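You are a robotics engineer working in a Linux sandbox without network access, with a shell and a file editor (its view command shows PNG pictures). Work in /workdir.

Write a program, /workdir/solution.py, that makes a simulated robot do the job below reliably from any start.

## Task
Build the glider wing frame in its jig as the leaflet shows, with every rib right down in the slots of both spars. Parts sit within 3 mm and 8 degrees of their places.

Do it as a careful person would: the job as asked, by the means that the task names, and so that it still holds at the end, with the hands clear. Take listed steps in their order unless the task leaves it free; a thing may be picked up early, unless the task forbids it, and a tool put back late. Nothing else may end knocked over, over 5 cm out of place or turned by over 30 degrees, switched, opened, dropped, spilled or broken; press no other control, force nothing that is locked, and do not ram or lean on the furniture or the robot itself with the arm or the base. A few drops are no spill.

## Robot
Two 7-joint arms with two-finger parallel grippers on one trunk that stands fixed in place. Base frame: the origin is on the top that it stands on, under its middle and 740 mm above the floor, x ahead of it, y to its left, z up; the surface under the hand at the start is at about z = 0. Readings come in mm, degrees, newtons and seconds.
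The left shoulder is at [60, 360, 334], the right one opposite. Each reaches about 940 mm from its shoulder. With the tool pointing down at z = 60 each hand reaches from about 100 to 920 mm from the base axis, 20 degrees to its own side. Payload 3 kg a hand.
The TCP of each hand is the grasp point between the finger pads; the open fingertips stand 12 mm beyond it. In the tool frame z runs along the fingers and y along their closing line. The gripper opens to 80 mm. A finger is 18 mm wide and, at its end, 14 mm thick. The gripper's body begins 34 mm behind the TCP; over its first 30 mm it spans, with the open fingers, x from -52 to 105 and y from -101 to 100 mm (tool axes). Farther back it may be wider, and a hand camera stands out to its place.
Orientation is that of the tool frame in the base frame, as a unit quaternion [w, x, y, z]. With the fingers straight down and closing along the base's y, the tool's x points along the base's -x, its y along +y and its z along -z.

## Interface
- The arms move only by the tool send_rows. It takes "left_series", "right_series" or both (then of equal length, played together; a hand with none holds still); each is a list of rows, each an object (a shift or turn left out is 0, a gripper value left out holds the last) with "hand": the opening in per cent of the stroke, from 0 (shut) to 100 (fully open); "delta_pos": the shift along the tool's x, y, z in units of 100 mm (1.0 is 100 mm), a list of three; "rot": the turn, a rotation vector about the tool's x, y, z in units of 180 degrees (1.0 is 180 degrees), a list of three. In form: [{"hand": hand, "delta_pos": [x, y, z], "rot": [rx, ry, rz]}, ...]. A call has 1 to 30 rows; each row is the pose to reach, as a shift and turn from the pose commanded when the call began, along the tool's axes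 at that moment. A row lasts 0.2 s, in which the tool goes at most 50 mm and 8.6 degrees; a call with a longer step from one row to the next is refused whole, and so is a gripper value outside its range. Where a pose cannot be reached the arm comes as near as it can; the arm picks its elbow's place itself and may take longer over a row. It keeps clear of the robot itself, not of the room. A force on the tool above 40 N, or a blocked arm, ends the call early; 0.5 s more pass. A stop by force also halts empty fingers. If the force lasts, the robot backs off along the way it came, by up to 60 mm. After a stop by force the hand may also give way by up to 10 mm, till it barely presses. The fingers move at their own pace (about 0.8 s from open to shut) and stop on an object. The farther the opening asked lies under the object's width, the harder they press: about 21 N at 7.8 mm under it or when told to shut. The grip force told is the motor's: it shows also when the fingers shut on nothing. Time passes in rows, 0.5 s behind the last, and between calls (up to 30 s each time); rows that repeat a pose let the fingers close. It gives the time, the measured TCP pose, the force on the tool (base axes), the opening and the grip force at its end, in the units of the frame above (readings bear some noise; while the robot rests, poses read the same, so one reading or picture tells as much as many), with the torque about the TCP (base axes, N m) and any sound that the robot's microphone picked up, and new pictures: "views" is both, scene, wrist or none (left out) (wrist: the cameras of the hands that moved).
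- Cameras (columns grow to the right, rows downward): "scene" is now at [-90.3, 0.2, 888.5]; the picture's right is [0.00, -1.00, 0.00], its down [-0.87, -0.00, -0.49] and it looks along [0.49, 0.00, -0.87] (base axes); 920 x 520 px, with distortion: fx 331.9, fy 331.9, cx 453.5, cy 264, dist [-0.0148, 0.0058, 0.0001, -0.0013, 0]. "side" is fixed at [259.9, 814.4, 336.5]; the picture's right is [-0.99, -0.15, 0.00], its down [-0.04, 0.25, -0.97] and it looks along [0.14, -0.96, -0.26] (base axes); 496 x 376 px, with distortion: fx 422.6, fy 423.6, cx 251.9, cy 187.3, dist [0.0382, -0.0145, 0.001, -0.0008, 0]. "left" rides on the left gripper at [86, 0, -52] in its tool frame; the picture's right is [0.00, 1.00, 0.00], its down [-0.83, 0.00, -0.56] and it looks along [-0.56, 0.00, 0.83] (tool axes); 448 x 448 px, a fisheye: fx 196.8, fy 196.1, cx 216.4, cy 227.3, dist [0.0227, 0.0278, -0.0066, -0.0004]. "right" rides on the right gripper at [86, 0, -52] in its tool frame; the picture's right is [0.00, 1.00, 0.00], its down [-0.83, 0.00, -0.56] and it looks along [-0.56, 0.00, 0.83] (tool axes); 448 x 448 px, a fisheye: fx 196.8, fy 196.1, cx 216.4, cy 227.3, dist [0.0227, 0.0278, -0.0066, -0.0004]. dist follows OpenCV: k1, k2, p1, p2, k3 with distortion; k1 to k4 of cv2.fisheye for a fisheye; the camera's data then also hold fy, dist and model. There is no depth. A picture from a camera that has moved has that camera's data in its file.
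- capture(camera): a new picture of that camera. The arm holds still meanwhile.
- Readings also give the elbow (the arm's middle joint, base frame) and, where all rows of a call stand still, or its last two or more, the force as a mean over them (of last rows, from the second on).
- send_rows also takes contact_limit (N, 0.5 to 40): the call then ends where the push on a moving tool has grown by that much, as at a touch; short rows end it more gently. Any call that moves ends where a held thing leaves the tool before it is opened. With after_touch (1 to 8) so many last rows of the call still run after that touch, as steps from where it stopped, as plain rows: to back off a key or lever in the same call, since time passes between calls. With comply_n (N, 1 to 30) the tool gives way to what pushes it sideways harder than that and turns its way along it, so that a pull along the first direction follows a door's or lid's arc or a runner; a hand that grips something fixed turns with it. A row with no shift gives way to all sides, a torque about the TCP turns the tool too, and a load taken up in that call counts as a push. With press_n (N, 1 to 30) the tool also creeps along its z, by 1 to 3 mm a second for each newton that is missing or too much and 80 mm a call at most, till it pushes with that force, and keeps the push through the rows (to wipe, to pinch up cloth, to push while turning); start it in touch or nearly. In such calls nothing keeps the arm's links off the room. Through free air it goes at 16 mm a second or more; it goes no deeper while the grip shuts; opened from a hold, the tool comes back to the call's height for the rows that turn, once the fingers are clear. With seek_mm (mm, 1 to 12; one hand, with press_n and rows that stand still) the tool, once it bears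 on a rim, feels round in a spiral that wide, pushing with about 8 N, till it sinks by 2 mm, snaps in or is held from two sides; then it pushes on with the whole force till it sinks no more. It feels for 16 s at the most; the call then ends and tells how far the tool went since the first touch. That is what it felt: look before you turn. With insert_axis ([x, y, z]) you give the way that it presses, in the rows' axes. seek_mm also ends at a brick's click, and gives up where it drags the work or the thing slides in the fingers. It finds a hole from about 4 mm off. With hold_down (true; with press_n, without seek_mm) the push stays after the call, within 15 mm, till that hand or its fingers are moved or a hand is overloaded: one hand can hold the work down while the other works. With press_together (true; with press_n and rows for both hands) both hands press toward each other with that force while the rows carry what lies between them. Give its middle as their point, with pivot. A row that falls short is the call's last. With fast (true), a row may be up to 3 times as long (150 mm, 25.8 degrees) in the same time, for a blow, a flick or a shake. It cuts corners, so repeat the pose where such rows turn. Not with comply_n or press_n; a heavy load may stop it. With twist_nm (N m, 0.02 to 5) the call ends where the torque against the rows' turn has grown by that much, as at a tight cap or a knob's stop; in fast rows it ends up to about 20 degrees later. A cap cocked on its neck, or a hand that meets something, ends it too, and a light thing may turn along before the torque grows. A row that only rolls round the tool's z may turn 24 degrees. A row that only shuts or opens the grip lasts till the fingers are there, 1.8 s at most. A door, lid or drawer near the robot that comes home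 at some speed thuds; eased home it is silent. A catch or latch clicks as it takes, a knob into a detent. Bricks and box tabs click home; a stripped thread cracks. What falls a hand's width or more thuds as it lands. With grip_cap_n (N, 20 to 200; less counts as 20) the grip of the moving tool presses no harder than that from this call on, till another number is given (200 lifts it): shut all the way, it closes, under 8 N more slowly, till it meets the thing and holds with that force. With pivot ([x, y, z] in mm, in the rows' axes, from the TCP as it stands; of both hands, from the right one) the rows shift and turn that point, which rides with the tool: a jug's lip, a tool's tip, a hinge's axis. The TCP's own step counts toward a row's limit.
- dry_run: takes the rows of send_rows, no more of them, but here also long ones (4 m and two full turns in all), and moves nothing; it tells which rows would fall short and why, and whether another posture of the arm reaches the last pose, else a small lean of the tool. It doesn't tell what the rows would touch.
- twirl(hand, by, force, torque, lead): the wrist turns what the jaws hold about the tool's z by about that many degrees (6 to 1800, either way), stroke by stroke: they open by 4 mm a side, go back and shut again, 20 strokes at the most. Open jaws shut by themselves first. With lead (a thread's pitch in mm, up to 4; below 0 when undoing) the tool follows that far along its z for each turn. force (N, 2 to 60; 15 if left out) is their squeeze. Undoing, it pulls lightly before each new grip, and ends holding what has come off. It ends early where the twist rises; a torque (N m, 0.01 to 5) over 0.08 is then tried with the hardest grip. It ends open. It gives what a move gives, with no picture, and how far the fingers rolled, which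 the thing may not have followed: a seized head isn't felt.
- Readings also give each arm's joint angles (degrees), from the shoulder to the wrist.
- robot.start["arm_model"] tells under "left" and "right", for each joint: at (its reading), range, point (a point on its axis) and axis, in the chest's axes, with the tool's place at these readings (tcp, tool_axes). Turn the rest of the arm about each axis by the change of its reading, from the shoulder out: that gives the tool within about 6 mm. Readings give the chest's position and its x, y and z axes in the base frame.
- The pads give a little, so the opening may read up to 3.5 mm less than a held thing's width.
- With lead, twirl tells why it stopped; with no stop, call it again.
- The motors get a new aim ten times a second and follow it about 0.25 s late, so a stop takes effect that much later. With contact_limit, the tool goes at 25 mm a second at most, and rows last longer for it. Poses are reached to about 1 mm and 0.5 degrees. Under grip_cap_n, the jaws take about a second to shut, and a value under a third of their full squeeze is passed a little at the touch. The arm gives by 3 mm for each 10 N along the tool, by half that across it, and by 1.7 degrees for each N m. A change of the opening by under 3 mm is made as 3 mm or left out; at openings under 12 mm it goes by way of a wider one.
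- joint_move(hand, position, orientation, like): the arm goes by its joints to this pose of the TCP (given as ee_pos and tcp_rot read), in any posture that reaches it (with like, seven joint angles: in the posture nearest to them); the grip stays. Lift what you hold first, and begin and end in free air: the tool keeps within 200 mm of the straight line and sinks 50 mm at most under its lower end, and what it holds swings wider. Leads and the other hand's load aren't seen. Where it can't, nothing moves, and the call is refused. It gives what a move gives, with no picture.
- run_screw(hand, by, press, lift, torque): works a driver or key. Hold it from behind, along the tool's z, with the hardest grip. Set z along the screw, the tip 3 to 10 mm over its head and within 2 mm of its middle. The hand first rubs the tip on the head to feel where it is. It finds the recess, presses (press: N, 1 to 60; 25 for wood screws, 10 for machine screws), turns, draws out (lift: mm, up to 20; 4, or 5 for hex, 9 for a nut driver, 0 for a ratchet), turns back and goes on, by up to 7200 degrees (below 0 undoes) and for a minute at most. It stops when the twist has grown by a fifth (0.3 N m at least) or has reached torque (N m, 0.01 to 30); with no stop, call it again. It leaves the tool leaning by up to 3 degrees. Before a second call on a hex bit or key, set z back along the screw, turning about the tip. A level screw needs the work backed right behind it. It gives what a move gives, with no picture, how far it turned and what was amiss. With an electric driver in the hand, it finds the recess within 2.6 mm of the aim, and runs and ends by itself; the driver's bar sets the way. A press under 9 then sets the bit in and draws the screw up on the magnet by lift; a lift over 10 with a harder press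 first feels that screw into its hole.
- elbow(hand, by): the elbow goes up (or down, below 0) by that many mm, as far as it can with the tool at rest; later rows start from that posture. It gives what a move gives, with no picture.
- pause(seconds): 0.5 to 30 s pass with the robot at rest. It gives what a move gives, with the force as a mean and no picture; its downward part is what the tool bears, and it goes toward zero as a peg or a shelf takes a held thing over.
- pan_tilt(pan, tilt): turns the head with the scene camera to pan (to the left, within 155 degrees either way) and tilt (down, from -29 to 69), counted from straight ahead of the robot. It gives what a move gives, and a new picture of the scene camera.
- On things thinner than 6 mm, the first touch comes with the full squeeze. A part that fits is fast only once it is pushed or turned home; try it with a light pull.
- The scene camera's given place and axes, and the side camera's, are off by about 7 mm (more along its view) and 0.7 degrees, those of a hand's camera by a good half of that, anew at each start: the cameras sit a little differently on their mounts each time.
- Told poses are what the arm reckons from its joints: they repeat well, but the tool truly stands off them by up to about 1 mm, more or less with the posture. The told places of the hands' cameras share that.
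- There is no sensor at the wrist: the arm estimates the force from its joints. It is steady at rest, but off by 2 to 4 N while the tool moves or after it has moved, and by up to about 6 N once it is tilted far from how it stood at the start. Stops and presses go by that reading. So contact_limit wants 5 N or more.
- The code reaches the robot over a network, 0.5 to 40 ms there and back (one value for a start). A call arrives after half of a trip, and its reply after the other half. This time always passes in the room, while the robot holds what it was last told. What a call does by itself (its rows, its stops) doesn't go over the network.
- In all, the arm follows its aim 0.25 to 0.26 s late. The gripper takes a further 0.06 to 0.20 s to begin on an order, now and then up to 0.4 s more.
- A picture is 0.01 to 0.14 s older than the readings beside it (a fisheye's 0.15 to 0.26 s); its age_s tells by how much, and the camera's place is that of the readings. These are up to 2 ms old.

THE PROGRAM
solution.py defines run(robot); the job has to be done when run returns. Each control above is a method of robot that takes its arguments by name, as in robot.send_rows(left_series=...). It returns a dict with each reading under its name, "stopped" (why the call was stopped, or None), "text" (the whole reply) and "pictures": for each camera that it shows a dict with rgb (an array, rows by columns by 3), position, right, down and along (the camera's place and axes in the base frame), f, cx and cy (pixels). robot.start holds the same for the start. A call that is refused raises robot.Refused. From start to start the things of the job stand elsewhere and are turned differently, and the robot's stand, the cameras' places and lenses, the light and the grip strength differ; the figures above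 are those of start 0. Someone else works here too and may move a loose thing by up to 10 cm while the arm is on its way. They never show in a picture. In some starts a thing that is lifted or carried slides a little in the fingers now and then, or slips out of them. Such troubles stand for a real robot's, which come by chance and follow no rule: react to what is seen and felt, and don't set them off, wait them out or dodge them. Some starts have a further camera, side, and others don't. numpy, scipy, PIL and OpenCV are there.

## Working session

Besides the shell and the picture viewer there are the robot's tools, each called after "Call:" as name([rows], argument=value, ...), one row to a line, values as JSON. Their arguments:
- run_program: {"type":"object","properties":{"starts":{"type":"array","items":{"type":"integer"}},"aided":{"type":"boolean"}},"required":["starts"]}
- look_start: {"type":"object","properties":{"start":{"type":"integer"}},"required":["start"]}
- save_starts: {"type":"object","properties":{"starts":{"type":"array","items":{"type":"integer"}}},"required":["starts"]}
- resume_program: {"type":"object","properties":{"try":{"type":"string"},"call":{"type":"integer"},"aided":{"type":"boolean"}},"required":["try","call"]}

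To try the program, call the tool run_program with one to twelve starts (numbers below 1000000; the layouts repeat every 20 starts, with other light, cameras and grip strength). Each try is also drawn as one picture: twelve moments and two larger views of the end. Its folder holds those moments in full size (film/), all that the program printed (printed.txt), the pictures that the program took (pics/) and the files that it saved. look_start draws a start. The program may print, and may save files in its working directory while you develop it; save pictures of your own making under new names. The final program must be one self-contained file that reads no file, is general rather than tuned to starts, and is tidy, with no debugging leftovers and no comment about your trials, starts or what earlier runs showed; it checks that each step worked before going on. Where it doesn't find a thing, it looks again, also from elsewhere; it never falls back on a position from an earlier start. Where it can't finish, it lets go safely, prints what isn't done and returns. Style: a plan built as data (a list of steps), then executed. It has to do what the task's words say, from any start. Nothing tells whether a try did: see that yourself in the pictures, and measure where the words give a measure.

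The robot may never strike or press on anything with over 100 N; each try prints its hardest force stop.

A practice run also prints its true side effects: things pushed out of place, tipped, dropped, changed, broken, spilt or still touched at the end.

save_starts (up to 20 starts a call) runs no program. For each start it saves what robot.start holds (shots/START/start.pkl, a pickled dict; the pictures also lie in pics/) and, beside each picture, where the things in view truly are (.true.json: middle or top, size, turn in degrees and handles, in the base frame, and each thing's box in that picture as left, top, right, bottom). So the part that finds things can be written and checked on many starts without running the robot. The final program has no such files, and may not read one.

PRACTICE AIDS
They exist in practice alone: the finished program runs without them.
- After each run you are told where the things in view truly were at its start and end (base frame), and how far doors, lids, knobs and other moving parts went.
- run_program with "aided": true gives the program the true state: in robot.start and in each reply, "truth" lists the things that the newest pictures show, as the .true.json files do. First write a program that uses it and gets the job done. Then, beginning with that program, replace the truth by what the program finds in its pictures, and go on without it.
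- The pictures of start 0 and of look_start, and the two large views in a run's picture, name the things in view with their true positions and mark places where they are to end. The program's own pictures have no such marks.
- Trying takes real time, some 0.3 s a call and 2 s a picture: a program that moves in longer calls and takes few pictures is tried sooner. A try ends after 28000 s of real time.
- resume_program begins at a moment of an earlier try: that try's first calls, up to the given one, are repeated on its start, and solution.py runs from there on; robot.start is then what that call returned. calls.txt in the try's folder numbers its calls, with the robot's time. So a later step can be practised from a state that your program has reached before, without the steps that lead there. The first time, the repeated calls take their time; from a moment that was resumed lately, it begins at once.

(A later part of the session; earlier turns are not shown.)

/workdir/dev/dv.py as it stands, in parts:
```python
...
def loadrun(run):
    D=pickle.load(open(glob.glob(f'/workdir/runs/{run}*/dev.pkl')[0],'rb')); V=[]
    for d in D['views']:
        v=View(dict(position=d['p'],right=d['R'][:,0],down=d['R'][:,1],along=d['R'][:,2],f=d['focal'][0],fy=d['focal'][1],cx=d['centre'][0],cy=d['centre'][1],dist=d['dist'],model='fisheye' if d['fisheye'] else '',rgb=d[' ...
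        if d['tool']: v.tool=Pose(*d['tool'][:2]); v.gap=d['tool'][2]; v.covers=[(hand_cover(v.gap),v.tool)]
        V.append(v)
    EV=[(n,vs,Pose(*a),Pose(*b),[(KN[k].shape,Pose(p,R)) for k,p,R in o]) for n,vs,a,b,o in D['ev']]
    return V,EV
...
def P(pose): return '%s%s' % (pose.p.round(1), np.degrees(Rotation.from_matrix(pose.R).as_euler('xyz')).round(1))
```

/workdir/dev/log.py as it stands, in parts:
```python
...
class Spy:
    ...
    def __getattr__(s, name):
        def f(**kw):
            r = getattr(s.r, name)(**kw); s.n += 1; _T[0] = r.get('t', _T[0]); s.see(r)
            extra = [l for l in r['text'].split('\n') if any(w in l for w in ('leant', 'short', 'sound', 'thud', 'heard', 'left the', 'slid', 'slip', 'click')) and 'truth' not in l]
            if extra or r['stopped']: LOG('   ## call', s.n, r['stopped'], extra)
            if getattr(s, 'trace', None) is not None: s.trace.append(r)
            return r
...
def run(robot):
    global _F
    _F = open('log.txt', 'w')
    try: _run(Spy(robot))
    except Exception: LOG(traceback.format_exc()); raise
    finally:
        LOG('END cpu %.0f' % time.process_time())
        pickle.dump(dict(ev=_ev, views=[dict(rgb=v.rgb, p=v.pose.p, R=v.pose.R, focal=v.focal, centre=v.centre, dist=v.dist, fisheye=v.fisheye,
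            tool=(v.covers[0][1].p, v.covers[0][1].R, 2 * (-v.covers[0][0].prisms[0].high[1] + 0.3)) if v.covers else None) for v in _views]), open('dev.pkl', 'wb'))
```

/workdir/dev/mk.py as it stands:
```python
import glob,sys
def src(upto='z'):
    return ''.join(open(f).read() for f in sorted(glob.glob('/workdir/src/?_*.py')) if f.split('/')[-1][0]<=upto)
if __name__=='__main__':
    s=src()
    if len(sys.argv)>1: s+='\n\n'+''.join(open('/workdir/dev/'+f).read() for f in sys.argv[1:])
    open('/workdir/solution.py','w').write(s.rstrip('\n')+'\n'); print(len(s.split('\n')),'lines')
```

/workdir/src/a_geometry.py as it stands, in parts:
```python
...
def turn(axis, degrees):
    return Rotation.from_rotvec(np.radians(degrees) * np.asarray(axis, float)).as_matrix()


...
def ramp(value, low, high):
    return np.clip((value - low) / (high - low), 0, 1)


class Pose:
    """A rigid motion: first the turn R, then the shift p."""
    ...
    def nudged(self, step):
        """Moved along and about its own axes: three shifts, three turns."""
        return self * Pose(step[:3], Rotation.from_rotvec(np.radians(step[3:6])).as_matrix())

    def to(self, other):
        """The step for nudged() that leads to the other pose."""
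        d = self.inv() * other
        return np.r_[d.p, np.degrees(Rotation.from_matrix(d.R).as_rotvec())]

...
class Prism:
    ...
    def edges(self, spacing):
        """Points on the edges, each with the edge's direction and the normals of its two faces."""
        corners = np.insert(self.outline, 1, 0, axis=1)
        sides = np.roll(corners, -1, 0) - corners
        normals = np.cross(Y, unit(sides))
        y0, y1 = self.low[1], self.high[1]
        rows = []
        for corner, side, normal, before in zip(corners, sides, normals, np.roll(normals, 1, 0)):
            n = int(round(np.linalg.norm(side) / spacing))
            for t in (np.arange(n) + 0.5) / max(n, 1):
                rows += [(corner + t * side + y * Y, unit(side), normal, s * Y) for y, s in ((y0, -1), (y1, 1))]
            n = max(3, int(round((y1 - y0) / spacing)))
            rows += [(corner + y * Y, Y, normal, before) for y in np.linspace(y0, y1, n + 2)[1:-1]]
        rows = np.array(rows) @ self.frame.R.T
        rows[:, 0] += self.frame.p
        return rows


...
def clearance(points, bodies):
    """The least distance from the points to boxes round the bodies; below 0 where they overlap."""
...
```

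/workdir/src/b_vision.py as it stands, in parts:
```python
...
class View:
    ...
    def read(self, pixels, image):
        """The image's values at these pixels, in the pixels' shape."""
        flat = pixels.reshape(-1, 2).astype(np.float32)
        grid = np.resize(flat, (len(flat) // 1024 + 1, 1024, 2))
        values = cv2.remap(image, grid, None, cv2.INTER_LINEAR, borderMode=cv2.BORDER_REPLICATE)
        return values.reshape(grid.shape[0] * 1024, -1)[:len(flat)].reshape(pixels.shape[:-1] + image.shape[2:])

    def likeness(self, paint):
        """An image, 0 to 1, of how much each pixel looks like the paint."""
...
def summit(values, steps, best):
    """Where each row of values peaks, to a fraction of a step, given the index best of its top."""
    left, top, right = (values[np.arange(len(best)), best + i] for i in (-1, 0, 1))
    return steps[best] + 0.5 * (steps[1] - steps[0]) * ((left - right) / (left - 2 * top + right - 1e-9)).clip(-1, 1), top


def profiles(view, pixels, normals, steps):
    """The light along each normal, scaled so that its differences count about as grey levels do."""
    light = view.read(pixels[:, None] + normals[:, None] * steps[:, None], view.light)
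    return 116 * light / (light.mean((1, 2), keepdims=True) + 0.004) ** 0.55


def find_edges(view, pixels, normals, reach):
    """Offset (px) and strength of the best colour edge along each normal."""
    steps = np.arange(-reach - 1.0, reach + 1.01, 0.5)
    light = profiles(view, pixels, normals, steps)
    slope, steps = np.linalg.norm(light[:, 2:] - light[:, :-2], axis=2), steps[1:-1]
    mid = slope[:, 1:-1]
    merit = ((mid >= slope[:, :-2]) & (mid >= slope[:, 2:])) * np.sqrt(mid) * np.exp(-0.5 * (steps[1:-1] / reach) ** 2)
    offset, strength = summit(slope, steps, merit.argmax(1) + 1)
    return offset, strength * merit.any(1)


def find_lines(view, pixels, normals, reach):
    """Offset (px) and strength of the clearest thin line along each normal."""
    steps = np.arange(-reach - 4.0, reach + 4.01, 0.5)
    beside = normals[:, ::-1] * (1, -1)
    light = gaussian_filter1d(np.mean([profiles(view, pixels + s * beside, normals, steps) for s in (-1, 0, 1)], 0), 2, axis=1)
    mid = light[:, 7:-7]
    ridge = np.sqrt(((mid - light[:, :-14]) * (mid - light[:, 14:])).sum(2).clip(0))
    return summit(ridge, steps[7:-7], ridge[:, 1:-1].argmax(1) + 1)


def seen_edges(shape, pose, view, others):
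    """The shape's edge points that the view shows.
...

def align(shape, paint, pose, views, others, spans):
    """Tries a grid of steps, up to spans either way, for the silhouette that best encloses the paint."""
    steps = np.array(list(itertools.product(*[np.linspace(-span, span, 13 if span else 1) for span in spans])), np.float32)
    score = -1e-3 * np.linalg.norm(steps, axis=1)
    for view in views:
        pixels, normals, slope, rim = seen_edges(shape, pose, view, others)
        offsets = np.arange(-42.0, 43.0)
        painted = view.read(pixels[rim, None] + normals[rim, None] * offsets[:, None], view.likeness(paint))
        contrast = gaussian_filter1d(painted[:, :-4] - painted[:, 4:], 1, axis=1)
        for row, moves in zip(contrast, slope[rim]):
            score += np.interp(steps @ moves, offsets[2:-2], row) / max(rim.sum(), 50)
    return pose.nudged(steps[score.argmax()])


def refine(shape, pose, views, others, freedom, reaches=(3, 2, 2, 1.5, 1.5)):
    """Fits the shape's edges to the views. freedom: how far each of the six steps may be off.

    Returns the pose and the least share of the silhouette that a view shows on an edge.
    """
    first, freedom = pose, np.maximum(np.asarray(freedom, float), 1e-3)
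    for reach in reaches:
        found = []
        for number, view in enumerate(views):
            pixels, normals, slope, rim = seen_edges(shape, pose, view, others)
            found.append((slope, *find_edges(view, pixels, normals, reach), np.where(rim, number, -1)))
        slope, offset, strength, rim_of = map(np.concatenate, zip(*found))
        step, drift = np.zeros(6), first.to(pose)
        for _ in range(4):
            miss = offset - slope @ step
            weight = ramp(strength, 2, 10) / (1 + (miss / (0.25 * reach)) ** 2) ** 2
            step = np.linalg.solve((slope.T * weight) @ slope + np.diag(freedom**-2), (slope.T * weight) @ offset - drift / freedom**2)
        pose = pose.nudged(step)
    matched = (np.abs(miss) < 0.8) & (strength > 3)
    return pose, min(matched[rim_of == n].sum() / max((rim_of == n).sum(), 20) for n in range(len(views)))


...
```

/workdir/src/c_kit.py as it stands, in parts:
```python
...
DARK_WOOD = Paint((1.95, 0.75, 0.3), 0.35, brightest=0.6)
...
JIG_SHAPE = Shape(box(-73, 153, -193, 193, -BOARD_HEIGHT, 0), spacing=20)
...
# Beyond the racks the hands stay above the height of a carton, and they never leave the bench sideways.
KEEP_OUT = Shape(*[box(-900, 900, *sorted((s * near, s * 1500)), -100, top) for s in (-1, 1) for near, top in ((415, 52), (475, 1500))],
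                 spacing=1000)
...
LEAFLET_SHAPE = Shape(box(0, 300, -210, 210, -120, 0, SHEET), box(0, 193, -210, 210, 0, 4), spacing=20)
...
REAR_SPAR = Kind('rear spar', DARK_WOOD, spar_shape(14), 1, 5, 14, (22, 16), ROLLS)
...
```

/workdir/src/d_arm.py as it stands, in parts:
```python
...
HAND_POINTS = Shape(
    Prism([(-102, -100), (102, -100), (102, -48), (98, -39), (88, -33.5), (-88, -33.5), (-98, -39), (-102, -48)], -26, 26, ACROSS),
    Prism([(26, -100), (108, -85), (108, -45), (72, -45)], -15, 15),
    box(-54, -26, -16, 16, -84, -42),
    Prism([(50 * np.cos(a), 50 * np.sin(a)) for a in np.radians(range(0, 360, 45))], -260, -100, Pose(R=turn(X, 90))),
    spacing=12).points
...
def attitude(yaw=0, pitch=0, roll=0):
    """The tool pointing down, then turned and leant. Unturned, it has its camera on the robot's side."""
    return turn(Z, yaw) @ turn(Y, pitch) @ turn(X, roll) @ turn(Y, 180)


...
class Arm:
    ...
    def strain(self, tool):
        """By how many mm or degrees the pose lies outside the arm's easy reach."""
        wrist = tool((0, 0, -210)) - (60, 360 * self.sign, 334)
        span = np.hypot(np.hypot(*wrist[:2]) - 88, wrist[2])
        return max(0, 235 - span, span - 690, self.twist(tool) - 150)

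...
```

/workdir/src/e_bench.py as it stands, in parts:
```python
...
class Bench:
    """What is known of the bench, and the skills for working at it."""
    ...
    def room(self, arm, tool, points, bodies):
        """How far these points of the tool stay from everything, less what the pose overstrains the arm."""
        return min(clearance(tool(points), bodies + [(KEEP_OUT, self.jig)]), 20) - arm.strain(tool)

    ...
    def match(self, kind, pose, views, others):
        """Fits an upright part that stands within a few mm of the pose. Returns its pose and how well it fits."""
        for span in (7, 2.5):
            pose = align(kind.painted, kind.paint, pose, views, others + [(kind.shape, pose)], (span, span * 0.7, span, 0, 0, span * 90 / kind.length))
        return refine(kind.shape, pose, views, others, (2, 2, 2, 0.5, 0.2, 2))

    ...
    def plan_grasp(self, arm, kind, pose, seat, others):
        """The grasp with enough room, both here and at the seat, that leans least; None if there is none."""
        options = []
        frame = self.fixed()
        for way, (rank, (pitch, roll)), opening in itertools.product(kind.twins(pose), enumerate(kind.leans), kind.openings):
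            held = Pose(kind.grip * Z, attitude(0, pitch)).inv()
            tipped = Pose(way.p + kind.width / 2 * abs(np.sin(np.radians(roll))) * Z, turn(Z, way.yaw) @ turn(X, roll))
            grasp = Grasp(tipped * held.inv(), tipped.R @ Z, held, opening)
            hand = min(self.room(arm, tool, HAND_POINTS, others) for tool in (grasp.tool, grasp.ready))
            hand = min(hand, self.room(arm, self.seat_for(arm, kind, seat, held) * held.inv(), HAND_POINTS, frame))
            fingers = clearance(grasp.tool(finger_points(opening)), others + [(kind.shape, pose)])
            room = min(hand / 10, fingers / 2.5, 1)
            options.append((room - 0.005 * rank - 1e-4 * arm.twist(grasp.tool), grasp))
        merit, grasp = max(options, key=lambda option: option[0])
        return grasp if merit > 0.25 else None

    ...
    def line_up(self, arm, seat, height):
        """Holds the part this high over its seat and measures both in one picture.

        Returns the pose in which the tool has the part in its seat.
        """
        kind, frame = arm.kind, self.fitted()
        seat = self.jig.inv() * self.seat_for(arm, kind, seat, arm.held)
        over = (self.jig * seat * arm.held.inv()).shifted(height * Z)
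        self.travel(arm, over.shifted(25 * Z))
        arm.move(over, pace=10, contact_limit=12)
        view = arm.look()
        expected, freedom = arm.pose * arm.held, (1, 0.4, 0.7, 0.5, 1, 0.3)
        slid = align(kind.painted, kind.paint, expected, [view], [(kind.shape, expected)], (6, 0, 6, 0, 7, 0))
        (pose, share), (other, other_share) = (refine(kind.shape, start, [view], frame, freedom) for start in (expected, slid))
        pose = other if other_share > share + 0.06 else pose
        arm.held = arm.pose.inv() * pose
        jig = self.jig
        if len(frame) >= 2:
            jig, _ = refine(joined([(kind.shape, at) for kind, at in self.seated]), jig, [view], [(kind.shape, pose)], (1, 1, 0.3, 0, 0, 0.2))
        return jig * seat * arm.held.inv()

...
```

View /workdir/z.png

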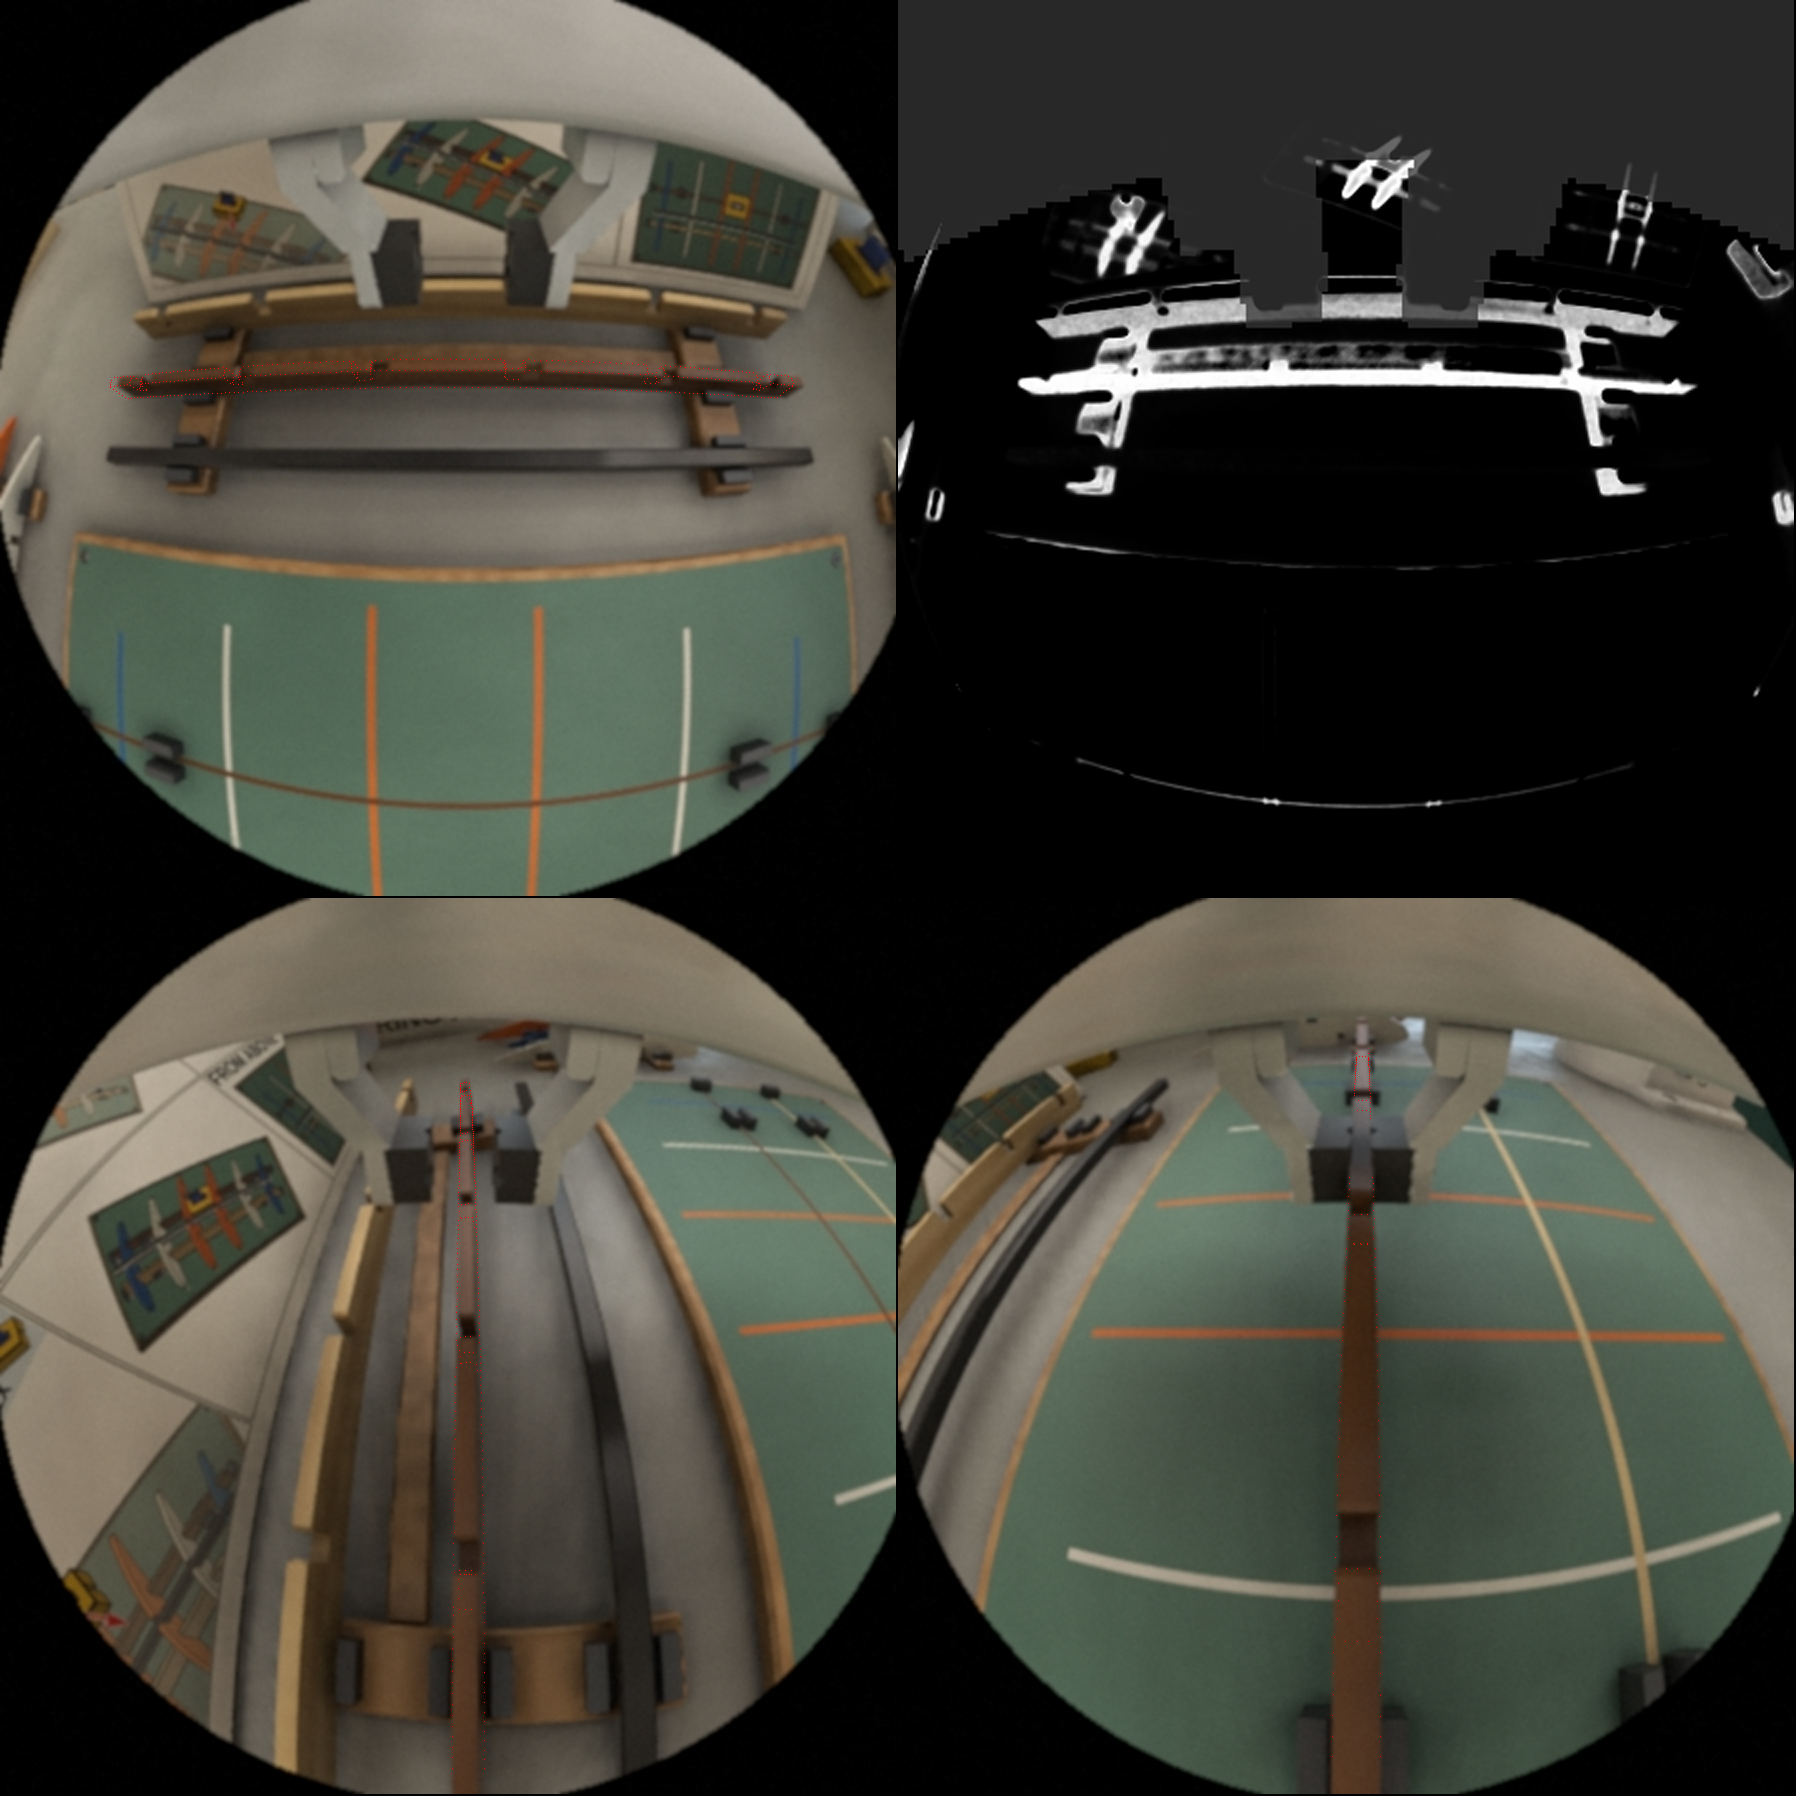

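```bash
cd /workdir; python - <<'E'
p='src/a_geometry.py'; s=open(p).read()
s=s.replace("n = max(3, int(round((y1 - y0) / spacing)))","n = max(int(12.5 / spacing), int(round((y1 - y0) / spacing)), 1)")
open(p,'w').write(s)
p='src/b_vision.py'; s=open(p).read()
i=s.index('def find_edges('); j=s.index('def find_lines(')
s=s[:i]+'''def edge_profiles(view, pixels, normals, reach):
    """Offsets (px) along the normals, the change of colour at each, and where that change peaks."""
    steps = np.arange(-reach - 1.0, reach + 1.01, 0.5)
    light = profiles(view, pixels, normals, steps)
    slope = np.linalg.norm(light[:, 2:] - light[:, :-2], axis=2)
    peaks = np.pad((slope[:, 1:-1] >= slope[:, :-2]) & (slope[:, 1:-1] >= slope[:, 2:]), ((0, 0), (1, 1)))
    return steps[1:-1], slope, peaks


def find_edges(view, pixels, normals, reach):
    """Offset (px) and strength of the best colour edge along each normal."""
    steps, slope, peaks = edge_profiles(view, pixels, normals, reach)
    merit = peaks * np.sqrt(slope) * np.exp(-0.5 * (steps / reach) ** 2)
    offset, strength = summit(slope, steps, merit.argmax(1).clip(1))
    return offset, strength * peaks.any(1)


'''+s[j:]
i=s.index('def align('); j=s.index('def refine(')
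s=s[:i]+'''def align(shape, paint, pose, views, others, spans, blur=1.0):
    """Tries a grid of steps, up to spans either way, for the shape that lies best on edges and round the paint."""
    count = min(41, int(3e4 ** (1 / np.count_nonzero(spans)))) | 1
    steps = np.array(list(itertools.product(*[np.linspace(-span, span, count if span else 1) for span in spans])), np.float32)
    score = -1e-3 * np.linalg.norm(steps, axis=1)
    for view in views:
        pixels, normals, slope, rim = seen_edges(shape, pose, view, others)
        offsets, change, peaks = edge_profiles(view, pixels, normals, 40)
        painted = view.read(pixels[:, None] + normals[:, None] * offsets[:, None], view.likeness(paint))
        enclosed = rim[:, None] * (np.roll(painted, 4, 1) - np.roll(painted, -4, 1))
        merit = gaussian_filter1d(5 * blur * peaks * ramp(change, 2, 8) + 0.5 * enclosed, 2 * blur, axis=1)
        for row, moves in zip(merit, slope):
            score += np.interp(steps @ moves, offsets, row) / max(len(merit), 50)
    return pose.nudged(steps[score.argmax()])


'''+s[j:]
s=s.replace("found.append((slope, *find_edges(view, pixels, normals, reach), np.where(rim, number, -1)))","found.append((slope, *find_edges(view, pixels, normals, reach), np.full(len(rim), number)))")
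s=s.replace("rim_of","view_of").replace("the least share of the silhouette that a view shows on an edge","the least share of its edges that a view bears out")
open(p,'w').write(s)
p='src/e_bench.py'; s=open(p).read()
s=s.replace('''        for span in (7, 2.5):
            pose = align(kind.painted, kind.paint, pose, views, others + [(kind.shape, pose)], (span, span * 0.7, span, 0, 0, span * 90 / kind.length))
''','''        yaw = 600 / kind.length
        for spans, blur in (((8, 5, 7, 0, 0, yaw), 1.5), ((3, 1.5, 2.5, 0, 0, yaw / 3), 1), ((12, 0, 0, 0, 0, 0), 1)):
            pose = align(kind.painted, kind.paint, pose, views, others + [(kind.shape, pose)], spans, blur)
''')
s=s.replace("(6, 0, 6, 0, 7, 0))","(9, 0, 6, 0, 7, 0))")
open(p,'w').write(s)
E
cd dev; cat > t5.py <<'E'
from dv import *
import time
L=(LEAFLET_SHAPE,Pose((552,-70,0))); J=(JIG_SHAPE,Pose((254.5,-55,9)))
rng=np.random.default_rng(0)
for run in('030','031'):
    V,EV=loadrun(run)
    r=[e for e in EV if e[1]==[10,11]][0]
    for vs in ([10],[10,11]):
        for k in range(4):
            t=time.time()
            f=Bench.match(None,REAR_SPAR,Pose((484.5,-55,10),turn(Z,90)).nudged(rng.uniform(-1,1,6)*(9,4,5,0,0,1.3)),[V[i] for i in vs],[L,J]+r[4]); print(run,vs,P(f[0]),'%.2f %.1fs'%(f[1],time.time()-t))
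    h=[e for e in EV if e[1]==[12]][0]; v=V[12]
    s=align(REAR_SPAR.painted,DARK_WOOD,h[2],[v],[],(9,0,6,0,7,0))
    for st in (h[2],s):
        f=refine(REAR_SPAR.shape,st,[v],[],(1,.4,.7,.5,1,.3)); print('  hover',h[2].to(f[0]),f[1])
E
python t5.py
```

```text
030 [10] [485.  -54.8   9.6][ 0.2 -0.  90. ] 0.80 0.3s
030 [10] [485.  -54.8   9.6][ 0.2 -0.  90. ] 0.79 0.3s
030 [10] [485.  -54.8   9.6][ 0.2 -0.  90. ] 0.79 0.3s
030 [10] [485.  -54.8   9.6][ 0.2 -0.  90. ] 0.79 0.3s
030 [10, 11] [485.1 -55.3   9.4][ 0.3  0.1 89.9] 0.75 0.6s
030 [10, 11] [485.1 -55.3   9.4][ 0.3  0.1 89.9] 0.77 0.6s
030 [10, 11] [485.1 -55.3   9.4][ 0.3  0.1 89.9] 0.76 0.5s
030 [10, 11] [485.1 -55.3   9.4][ 0.3  0.1 89.9] 0.76 0.6s
  hover [-0.59  0.26  0.92 -0.06  0.3  -0.1 ] 0.967391304347826
  hover [-0.62  0.26  0.96 -0.06  0.38 -0.1 ] 0.967391304347826
031 [10] [481.9 -61.5  15.3][-0.2 -0.  90.1] 0.59 0.4s
031 [10] [484.8 -54.9  10. ][ 0.2 -0.  90. ] 0.76 0.4s
031 [10] [484.8 -54.9  10. ][ 0.2 -0.  90. ] 0.75 0.4s
031 [10] [484.8 -54.9  10. ][ 0.2 -0.  90. ] 0.76 0.4s
031 [10, 11] [485.  -55.    9.7][ 0.3  0.1 89.9] 0.76 0.6s
031 [10, 11] [485.  -55.    9.7][ 0.3  0.1 89.9] 0.76 0.6s
031 [10, 11] [485.  -55.    9.7][ 0.3  0.1 89.9] 0.77 0.6s
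031 [10, 11] [485.  -55.    9.7][ 0.3  0.1 89.9] 0.76 0.6s
  hover [ 0.03  0.2  -0.15 -0.08  0.27 -0.08] 0.7325581395348837
  hover [ 7.72  0.2   0.73 -0.07  0.01 -0.08] 0.9821428571428571
```

```bash
cd /workdir; python dev/mk.py log.py
```

```text
1171 lines
```

Call:
run_program(starts=[0], aided=true)

```text
start 0: the program ran to its end; ended at 206 s after 133 calls; force stops 0; side effects: none; picture: runs/032_start0/film.png
truly, at the start (base frame, mm): main spar middle [521.0, -55.0, 20.0], turned -90.0 degrees; rear spar middle [485.0, -55.0, 17.0], turned -90.0 degrees; wing rib middle [367.0, 290.0, 22.0], turned -90.0 degrees; wing rib middle [375.0, 245.0, 24.0], turned -90.0 degrees; wing rib middle [371.0, 200.0, 23.0], turned -90.0 degrees; wing rib middle [371.0, -310.0, 23.0], turned -90.0 degrees; wing rib middle [367.0, -355.0, 22.0], turned -90.0 degrees; wing rib middle [375.0, -400.0, 24.0], turned -90.0 degrees; carbon tube middle [449.0, -55.0, 14.0], turned -90.0 degrees; servo saddle middle [614.0, -390.0, 20.0], turned -166.0 degrees; leaflet middle [649.0, -71.0, 133.0], turned -90.0 degrees; balsa carton middle [500.0, 420.0, 30.0], turned 0.0 degrees; film carton middle [500.0, -530.0, 30.0], turned 180.0 degrees
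truly, at the end (base frame, mm): main spar middle [255.0, -56.0, 19.0], turned -90.0 degrees; rear spar middle [317.0, -55.0, 16.0], turned -90.0 degrees; wing rib middle [367.0, 290.0, 22.0], turned -90.0 degrees; wing rib middle [296.0, -86.0, 25.0], turned -90.0 degrees; wing rib middle [371.0, 200.0, 23.0], turned -90.0 degrees; wing rib middle [371.0, -310.0, 23.0], turned -90.0 degrees; wing rib middle [367.0, -355.0, 22.0], turned -90.0 degrees; wing rib middle [375.0, -400.0, 24.0], turned -90.0 degrees; carbon tube middle [449.0, -55.0, 14.0], turned -90.0 degrees; servo saddle middle [614.0, -390.0, 20.0], turned -166.0 degrees; film carton middle [500.0, -530.0, 30.0], turned 180.0 degrees; balsa carton middle [500.0, 420.0, 30.0], turned 0.0 degrees; leaflet middle [649.0, -71.0, 133.0], turned -90.0 degrees
left orange rib into both spars: the right hand did not arrive (stopped in row 5 (right hand): the arm was blocked (forearm on something outside); the commanded pose is now the measured one)
Not done: left orange rib into both spars; right white rib into both spars; left white rib into both spars; right blue rib into both spars; left blue rib into both spars; every rib right down; carbon tube into the notches; servo saddle astride the rear spar; hands clear
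```

```bash
cd /workdir; sed -n '/rear spar into/,$p' runs/032*/log.txt | cut -c1-200 | head -150
```

```text
  44.5 STEP rear spar into the jig call 25 cpu 7
  51.6     refine rear spar v [10] [484.6 -55.3   9.9][ -0.1   0.  -90.1] step [ 0.1  -0.3   0.25 -0.1   0.   -0.02] share 0.76
  51.6     refine rear spar v [10] [484.6 -55.3   9.9][ 0.1 -0.  89.9] step [ 0.08  0.38  0.39  0.11 -0.   -0.  ] share 0.76
  51.6     refine rear spar v [10] [489.4 -19.9   1.3][ 0.5  0.  89.8] step [-0.4   0.62  1.01  0.45  0.01 -0.03] share 0.52
  51.6     grasp ('[482.6 -55.3  24.1][  8.   -0.  -90.1]', 22)
  56.9     refine rear spar v [10, 11] [484.6 -55.2   9.8][ -0.3  -0.1 -90.2] step [-0.06 -0.19 -0.08 -0.17 -0.06  0.04] share 0.76
  56.9     grasp ('[482.7 -55.2  24.1][  8.    0.  -90.2]', 22)
  64.4   took rear spar gap 4.5 slip [-0.66  0.    0.13  0.    0.39  0.  ] call 34
  68.6     refine rear spar v [12] [316.1 -55.4  29.7][  0.    0.  -90.3] step [ 0.48  0.11  0.41  0.    0.27 -0.17] share 0.97
  68.6     refine rear spar v [12] [316.1 -55.4  29.7][  0.    0.  -90.3] step [-0.1   0.11  0.03  0.    0.27 -0.17] share 0.97
  68.6   home [316.3 -55.1  22.5][ -0.   -0.7 -90. ] gap 4.5 call 37
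  76.0     press 316,-55 -> 0.3 | 11.3/-0 8.0/-0 5.2/-0 2.4/0 0.3/3 0.3/12 0.3/0 | xy [ 0.07 -0.17]
  82.7     refine rear spar v [13] [316.5 -55.2   9. ][ 1.2 -0.  89.9] step [-0.1  -0.07  0.02  1.2  -0.04  0.04] share 0.81
  82.7 STEP main spar into the jig call 49 cpu 9
  85.3     refine main spar v [14] [521.  -55.3  10.2][-0.   0.  89.9] step [-0.14  0.15  0.15 -0.04  0.02 -0.01] share 0.83
  85.3     refine main spar v [14] [521.  -55.3  10.2][-0.   0.  89.9] step [-0.11  0.14  0.21 -0.05  0.03 -0.04] share 0.83
  85.3     refine main spar v [14] [521.3   4.7   9.9][-0.1  0.  89.9] step [-0.09  0.44  0.75 -0.07  0.    0.13] share 0.66
  85.3     grasp ('[513.2 -55.3  29.5][ 23.   -0.  -90.1]', 27)
  90.7     refine main spar v [14, 15] [520.8 -55.1  10.1][ 0.1 -0.  89.8] step [ 0.15  0.23 -0.03  0.19 -0.03 -0.03] share 0.80
  90.7     grasp ('[512.9 -55.1  29.5][ 23.   -0.  -90.2]', 27)
 100.2   took main spar gap 4.5 slip [-0.02  0.   -1.05  0.   -0.19  0.  ] call 58
 105.1     refine main spar v [16] [255. -55.  29.][ -0.3   0.3 -90.1] step [-0.27  0.14 -0.37 -0.1   0.18 -0.12] share 0.93
 105.1     refine main spar v [16] [255. -55.  29.][ -0.3   0.3 -90.1] step [ 0.34  0.15 -0.34 -0.09 -0.29 -0.12] share 0.94
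 105.1   home [254.3 -55.3  30.4][  0.1   0.  -90. ] gap 4.5 call 61
 112.3     press 254,-55 -> 0.3 | 11.5/0 8.6/-0 5.7/0 2.4/0 0.5/2 0.3/13 1.0/0 | xy [ 0.24 -0.44]
 119.2     refine main spar v [17] [254.3 -55.2   9. ][-0.1 -0.  89.9] step [-0.28  0.12  0.03 -0.1  -0.    0.01] share 0.77
 119.2 STEP right orange rib into both spars call 73 cpu 12
 123.2     refine orange rib v [18] [334.9 244.5   8.1][-0.2  0.  -0.1] step [-0.1  -0.02 -0.06 -0.16  0.04 -0.12] share 0.82
 123.2     refine orange rib v [18] [401.3 245.3   5. ][  0.   -0.  178.2] step [-0.12  0.2   0.05  0.02 -0.   -0.28] share 0.38
 123.2     refine orange rib v [18] [334.9 244.5   8.1][-0.2  0.  -0.1] step [-0.18 -0.37  0.23 -0.17  0.04  0.04] share 0.82
 123.2     refine orange rib v [18] [404.7 246.4   2.7][  0.   -0.  178.1] step [ 0.16  0.14  0.17  0.02 -0.01 -0.09] share 0.38
 123.2     refine orange rib v [18] [409.9 239.2   6.5][ -0.    0.  170.4] step [ 0.31  0.28 -0.5  -0.01  0.   -0.76] share 0.40
 123.2     refine orange rib v [18] [334.1 252.7  -6. ][-0.  -0.  -2.9] step [-0.14 -0.23  0.18 -0.02 -0.01  0.06] share 0.42
 123.2     grasp ('[334.9 244.5  38.1][ 0.  14.  -0.1]', 20)
 129.5     refine orange rib v [18, 19] [334.8 244.9   7.5][-0.2  0.1 -0.1] step [-0.05 -0.07 -0.2  -0.02  0.02  0.01] share 0.82
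 129.5     grasp ('[334.8 244.9  37.5][ 0.  14.  -0.1]', 20)
 137.1   took orange rib gap 5.9 slip [ 0.21  0.   -0.24  0.   -0.14  0.  ] call 82
 143.2     refine orange rib v [20] [254.3 -84.7  37.3][-0.2 -3.7 -0.1] step [ 0.01  0.06  0.26 -0.14 -0.17  0.04] share 0.93
 143.2     refine orange rib v [20] [253.7 -84.7  38.5][-0.1 -2.4 -0.1] step [ 0.05  0.08 -0.12 -0.12 -0.19  0.04] share 0.97
 143.2     refine frame v [20] [254.8 -55.1   9.3][ 0.   0.  -0.1] step [ 0.4  -0.09  0.29 -0.   -0.    0.05] share 0.83
 143.2   home [252.9 -85.2  39.2][ 0.1 10.8 -0.1] gap 5.9 call 85
 151.4     press 253,-85 -> 5.5 | 19.0/0 16.5/2 14.8/5 12.9/7 10.5/9 7.2/9 5.5/8 5.4/-1 | xy [ 0.39 -0.02]
 160.2    !! moved main spar [255.0, -55.0, 21.0] -90.0 -> [256.0, -55.0, 19.0] -90.0 6
 163.5     press 318,-85 -> 3.0 | 9.1/0 6.2/0 3.5/0 3.2/5 3.0/8 3.3/-0 | xy [-0.05 -0.38]
 175.4     press 251,-85 -> -0.2 | 6.1/0 3.6/3 2.6/7 0.1/11 -0.2/19 -0.2/22 0.2/2 | xy [-0.45 -0.94]
 186.4     press 318,-85 -> 0.1 | 3.5/0 0.5/0 0.2/8 0.1/15 0.1/21 0.6/-0 | xy [ 0.35 -0.48]
 188.2 STEP left orange rib into both spars call 125 cpu 15
 195.0     refine orange rib v [21] [ 334.8 -400.     8.3][ 0.  -0.   0.1] step [ 0.35  0.06  0.16  0.   -0.02  0.1 ] share 0.76
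 195.0     refine orange rib v [21] [ 403.9 -403.4    1.4][   0.1   -0.  -177.9] step [ 0.49  0.1  -0.01  0.07 -0.    0.15] share 0.36
 195.0     refine orange rib v [21] [ 334.8 -400.1    8.3][ 0.  -0.   0.1] step [ 0.08  0.19  0.06  0.   -0.03 -0.06] share 0.75
 195.0     refine orange rib v [21] [ 410.4 -407.    -5.7][   0.    -0.  -176.8] step [ 0.13 -0.06 -0.09  0.04 -0.01  0.33] share 0.32
 195.0     refine orange rib v [21] [ 412.3 -390.8   12.7][  -0.     0.  -170.2] step [ 0.31 -0.08 -0.33 -0.01  0.    0.46] share 0.39
 195.0     refine orange rib v [21] [ 334.8 -398.8    7.8][ 0.  -0.   2.4] step [ 0.05  0.67  0.18  0.01 -0.   -0.64] share 0.35
 195.0     grasp ('[ 334.8 -400.    38.3][0.  7.  0.1]', 20)
 201.4     refine orange rib v [21, 22] [ 334.8 -399.9    8.6][-0.1  0.   0.1] step [-0.02  0.18  0.3  -0.06  0.02 -0.02] share 0.76
 201.4     grasp ('[ 334.8 -399.9   38.6][0.  7.  0.1]', 20)
 204.7    ## call 132 stopped in row 5 (right hand): the arm was blocked (forearm on something outside); the commanded pose is now the measured one ['the right forearm leant on something, up to 24 N']
 204.7 TROUBLE the right hand did not arrive (stopped in row 5 (right hand): the arm was blocked (forearm on something outside); the commanded pose is now the measured one)
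 205.7    ## call 133 None ['the right forearm leant on something, up to 11 N']
 205.7 END cpu 19
```

```bash
cd /workdir; python - <<'E'
p='src/e_bench.py'; s=open(p).read()
s=s.replace('''less what the pose overstrains the arm."""
        return min(clearance(tool(points), bodies + [(KEEP_OUT, self.jig)]), 20) - arm.strain(tool)''','''up to 20 mm; less where the pose strains the arm."""
        return min(clearance(tool(points), bodies + [(KEEP_OUT, self.jig)]), 20 - 10 * arm.strain(tool))''')
s=s.replace("min(hand / 10, fingers / 2.5, 1)","min(hand / 10, fingers / 2.5, 1)")
open(p,'w').write(s)
p='dev/log.py'; s=open(p).read()
s=s.replace("            if getattr(s, 'trace', None)","""            for h in ('left', 'right'):
                if h + '_series' in kw: print(s.n, h, r['t'], r[h + '_ee_pos'], r[h + '_tcp_rot'], 'elbow', r[h + '_elbow'], r[h + '_joint angles'], r[h + '_force'], r[h + '_finger_gap'], file=_G)
            if getattr(s, 'trace', None)""")
s=s.replace("global _F\n    _F = open('log.txt', 'w')","global _F, _G\n    _F, _G = open('log.txt', 'w'), open('trace.txt', 'w', buffering=1)")
open(p,'w').write(s)
E
cd dev; python - <<'E'
from dv import *
J=Pose((254.5,-55,9))
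for pitch in (7,10,12,14,16,19):
    t=Pose((335,-400,38),attitude(0,pitch)); print(pitch,clearance(t(HAND_POINTS),[(KEEP_OUT,J)]), np.hypot(np.hypot(*(t((0,0,-210))-(60,-360,334))[:2])-88,t((0,0,-210))[2]-334))
E
cd ..; python dev/mk.py log.py; grep -n "right" runs/032*/calls.txt | tail -12 | cut -c1-250
```

```text
7 7.081693151450452 232.37239075257116
10 5.476207106568779 242.98522824662615
12 4.362240663320748 250.14186607753322
14 3.214937544654518 257.3476931252179
16 2.035695562691707 264.5903426236612
19 0.2101002666910432 275.49878623995573
1173 lines
```

View /workdir/runs/032_start0/film.png

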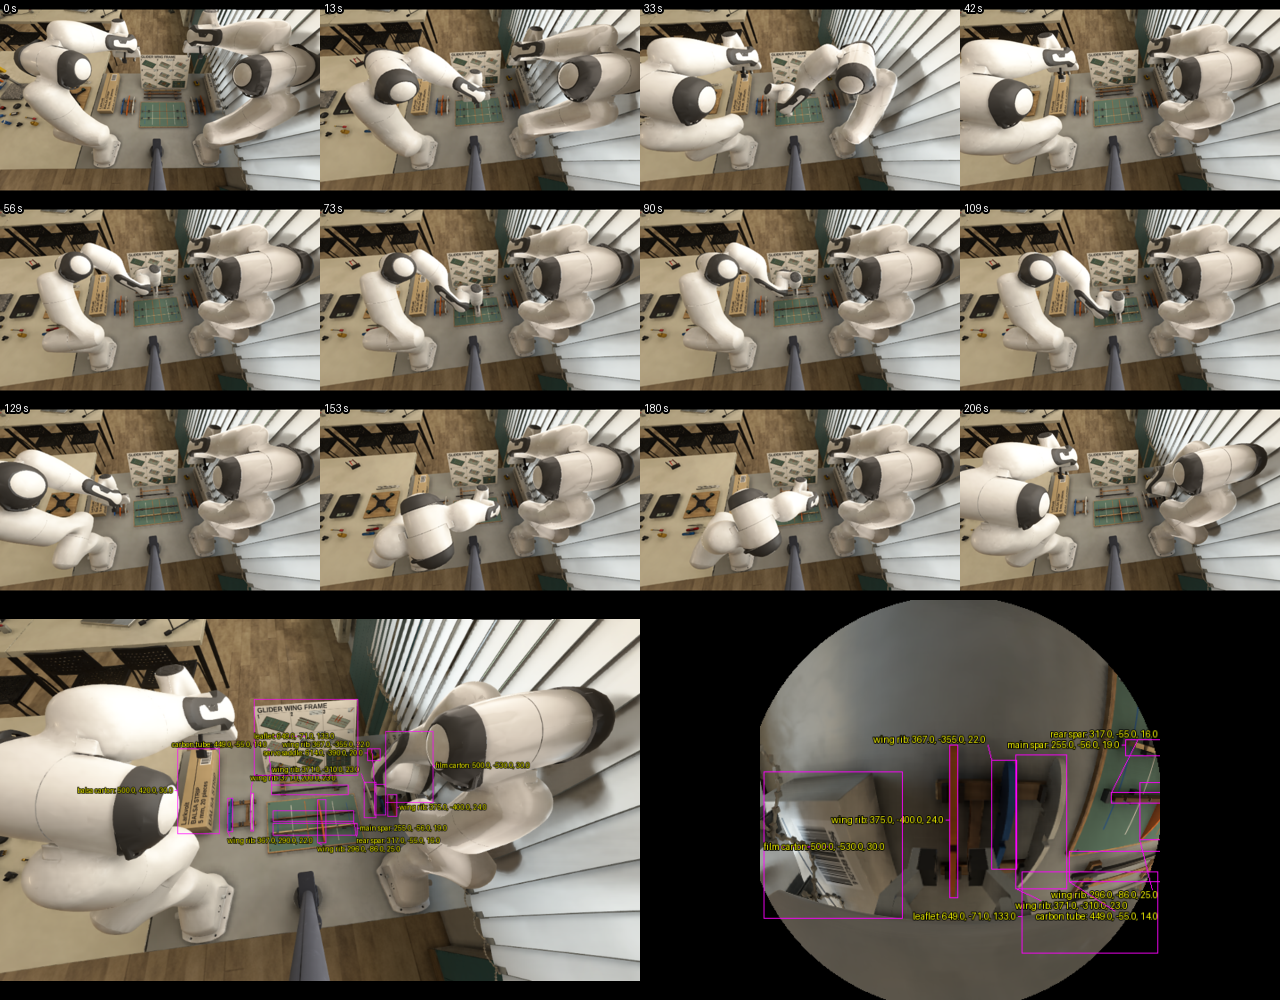

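```bash
cd /workdir; sed -i 's/((415, 52), (475, 1500))/((415, 45), (475, 1500))/' src/c_kit.py; python dev/mk.py log.py
```

```text
1173 lines
```

Call:
run_program(starts=[0], aided=true)

```text
start 0: the program ran to its end; ended at 203 s after 132 calls; force stops 0; side effects: none; picture: runs/033_start0/film.png
truly, at the start (base frame, mm): main spar middle [521.0, -55.0, 20.0], turned -90.0 degrees; rear spar middle [485.0, -55.0, 17.0], turned -90.0 degrees; wing rib middle [367.0, 290.0, 22.0], turned -90.0 degrees; wing rib middle [375.0, 245.0, 24.0], turned -90.0 degrees; wing rib middle [371.0, 200.0, 23.0], turned -90.0 degrees; wing rib middle [371.0, -310.0, 23.0], turned -90.0 degrees; wing rib middle [367.0, -355.0, 22.0], turned -90.0 degrees; wing rib middle [375.0, -400.0, 24.0], turned -90.0 degrees; carbon tube middle [449.0, -55.0, 14.0], turned -90.0 degrees; servo saddle middle [614.0, -390.0, 20.0], turned -166.0 degrees; leaflet middle [649.0, -71.0, 133.0], turned -90.0 degrees; balsa carton middle [500.0, 420.0, 30.0], turned 0.0 degrees; film carton middle [500.0, -530.0, 30.0], turned 180.0 degrees
truly, at the end (base frame, mm): main spar middle [255.0, -56.0, 19.0], turned -90.0 degrees; rear spar middle [317.0, -56.0, 16.0], turned -90.0 degrees; wing rib middle [367.0, 290.0, 22.0], turned -90.0 degrees; wing rib middle [295.0, -86.0, 25.0], turned -90.0 degrees; wing rib middle [371.0, 200.0, 23.0], turned -90.0 degrees; wing rib middle [371.0, -310.0, 23.0], turned -90.0 degrees; wing rib middle [367.0, -355.0, 22.0], turned -90.0 degrees; wing rib middle [375.0, -400.0, 24.0], turned -90.0 degrees; carbon tube middle [449.0, -55.0, 14.0], turned -90.0 degrees; servo saddle middle [614.0, -390.0, 20.0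], turned -166.0 degrees; film carton middle [500.0, -530.0, 30.0], turned 180.0 degrees; balsa carton middle [500.0, 420.0, 30.0], turned 0.0 degrees; leaflet middle [649.0, -71.0, 133.0], turned -90.0 degrees; clip-in motor middle [525.0, 666.0, 35.0], turned -90.0 degrees
left orange rib into both spars: the right hand did not arrive (stopped in row 4 (right hand): the arm was blocked (forearm on something outside); the commanded pose is now the measured one)
Not done: left orange rib into both spars; right white rib into both spars; left white rib into both spars; right blue rib into both spars; left blue rib into both spars; every rib right down; carbon tube into the notches; servo saddle astride the rear spar; hands clear
```

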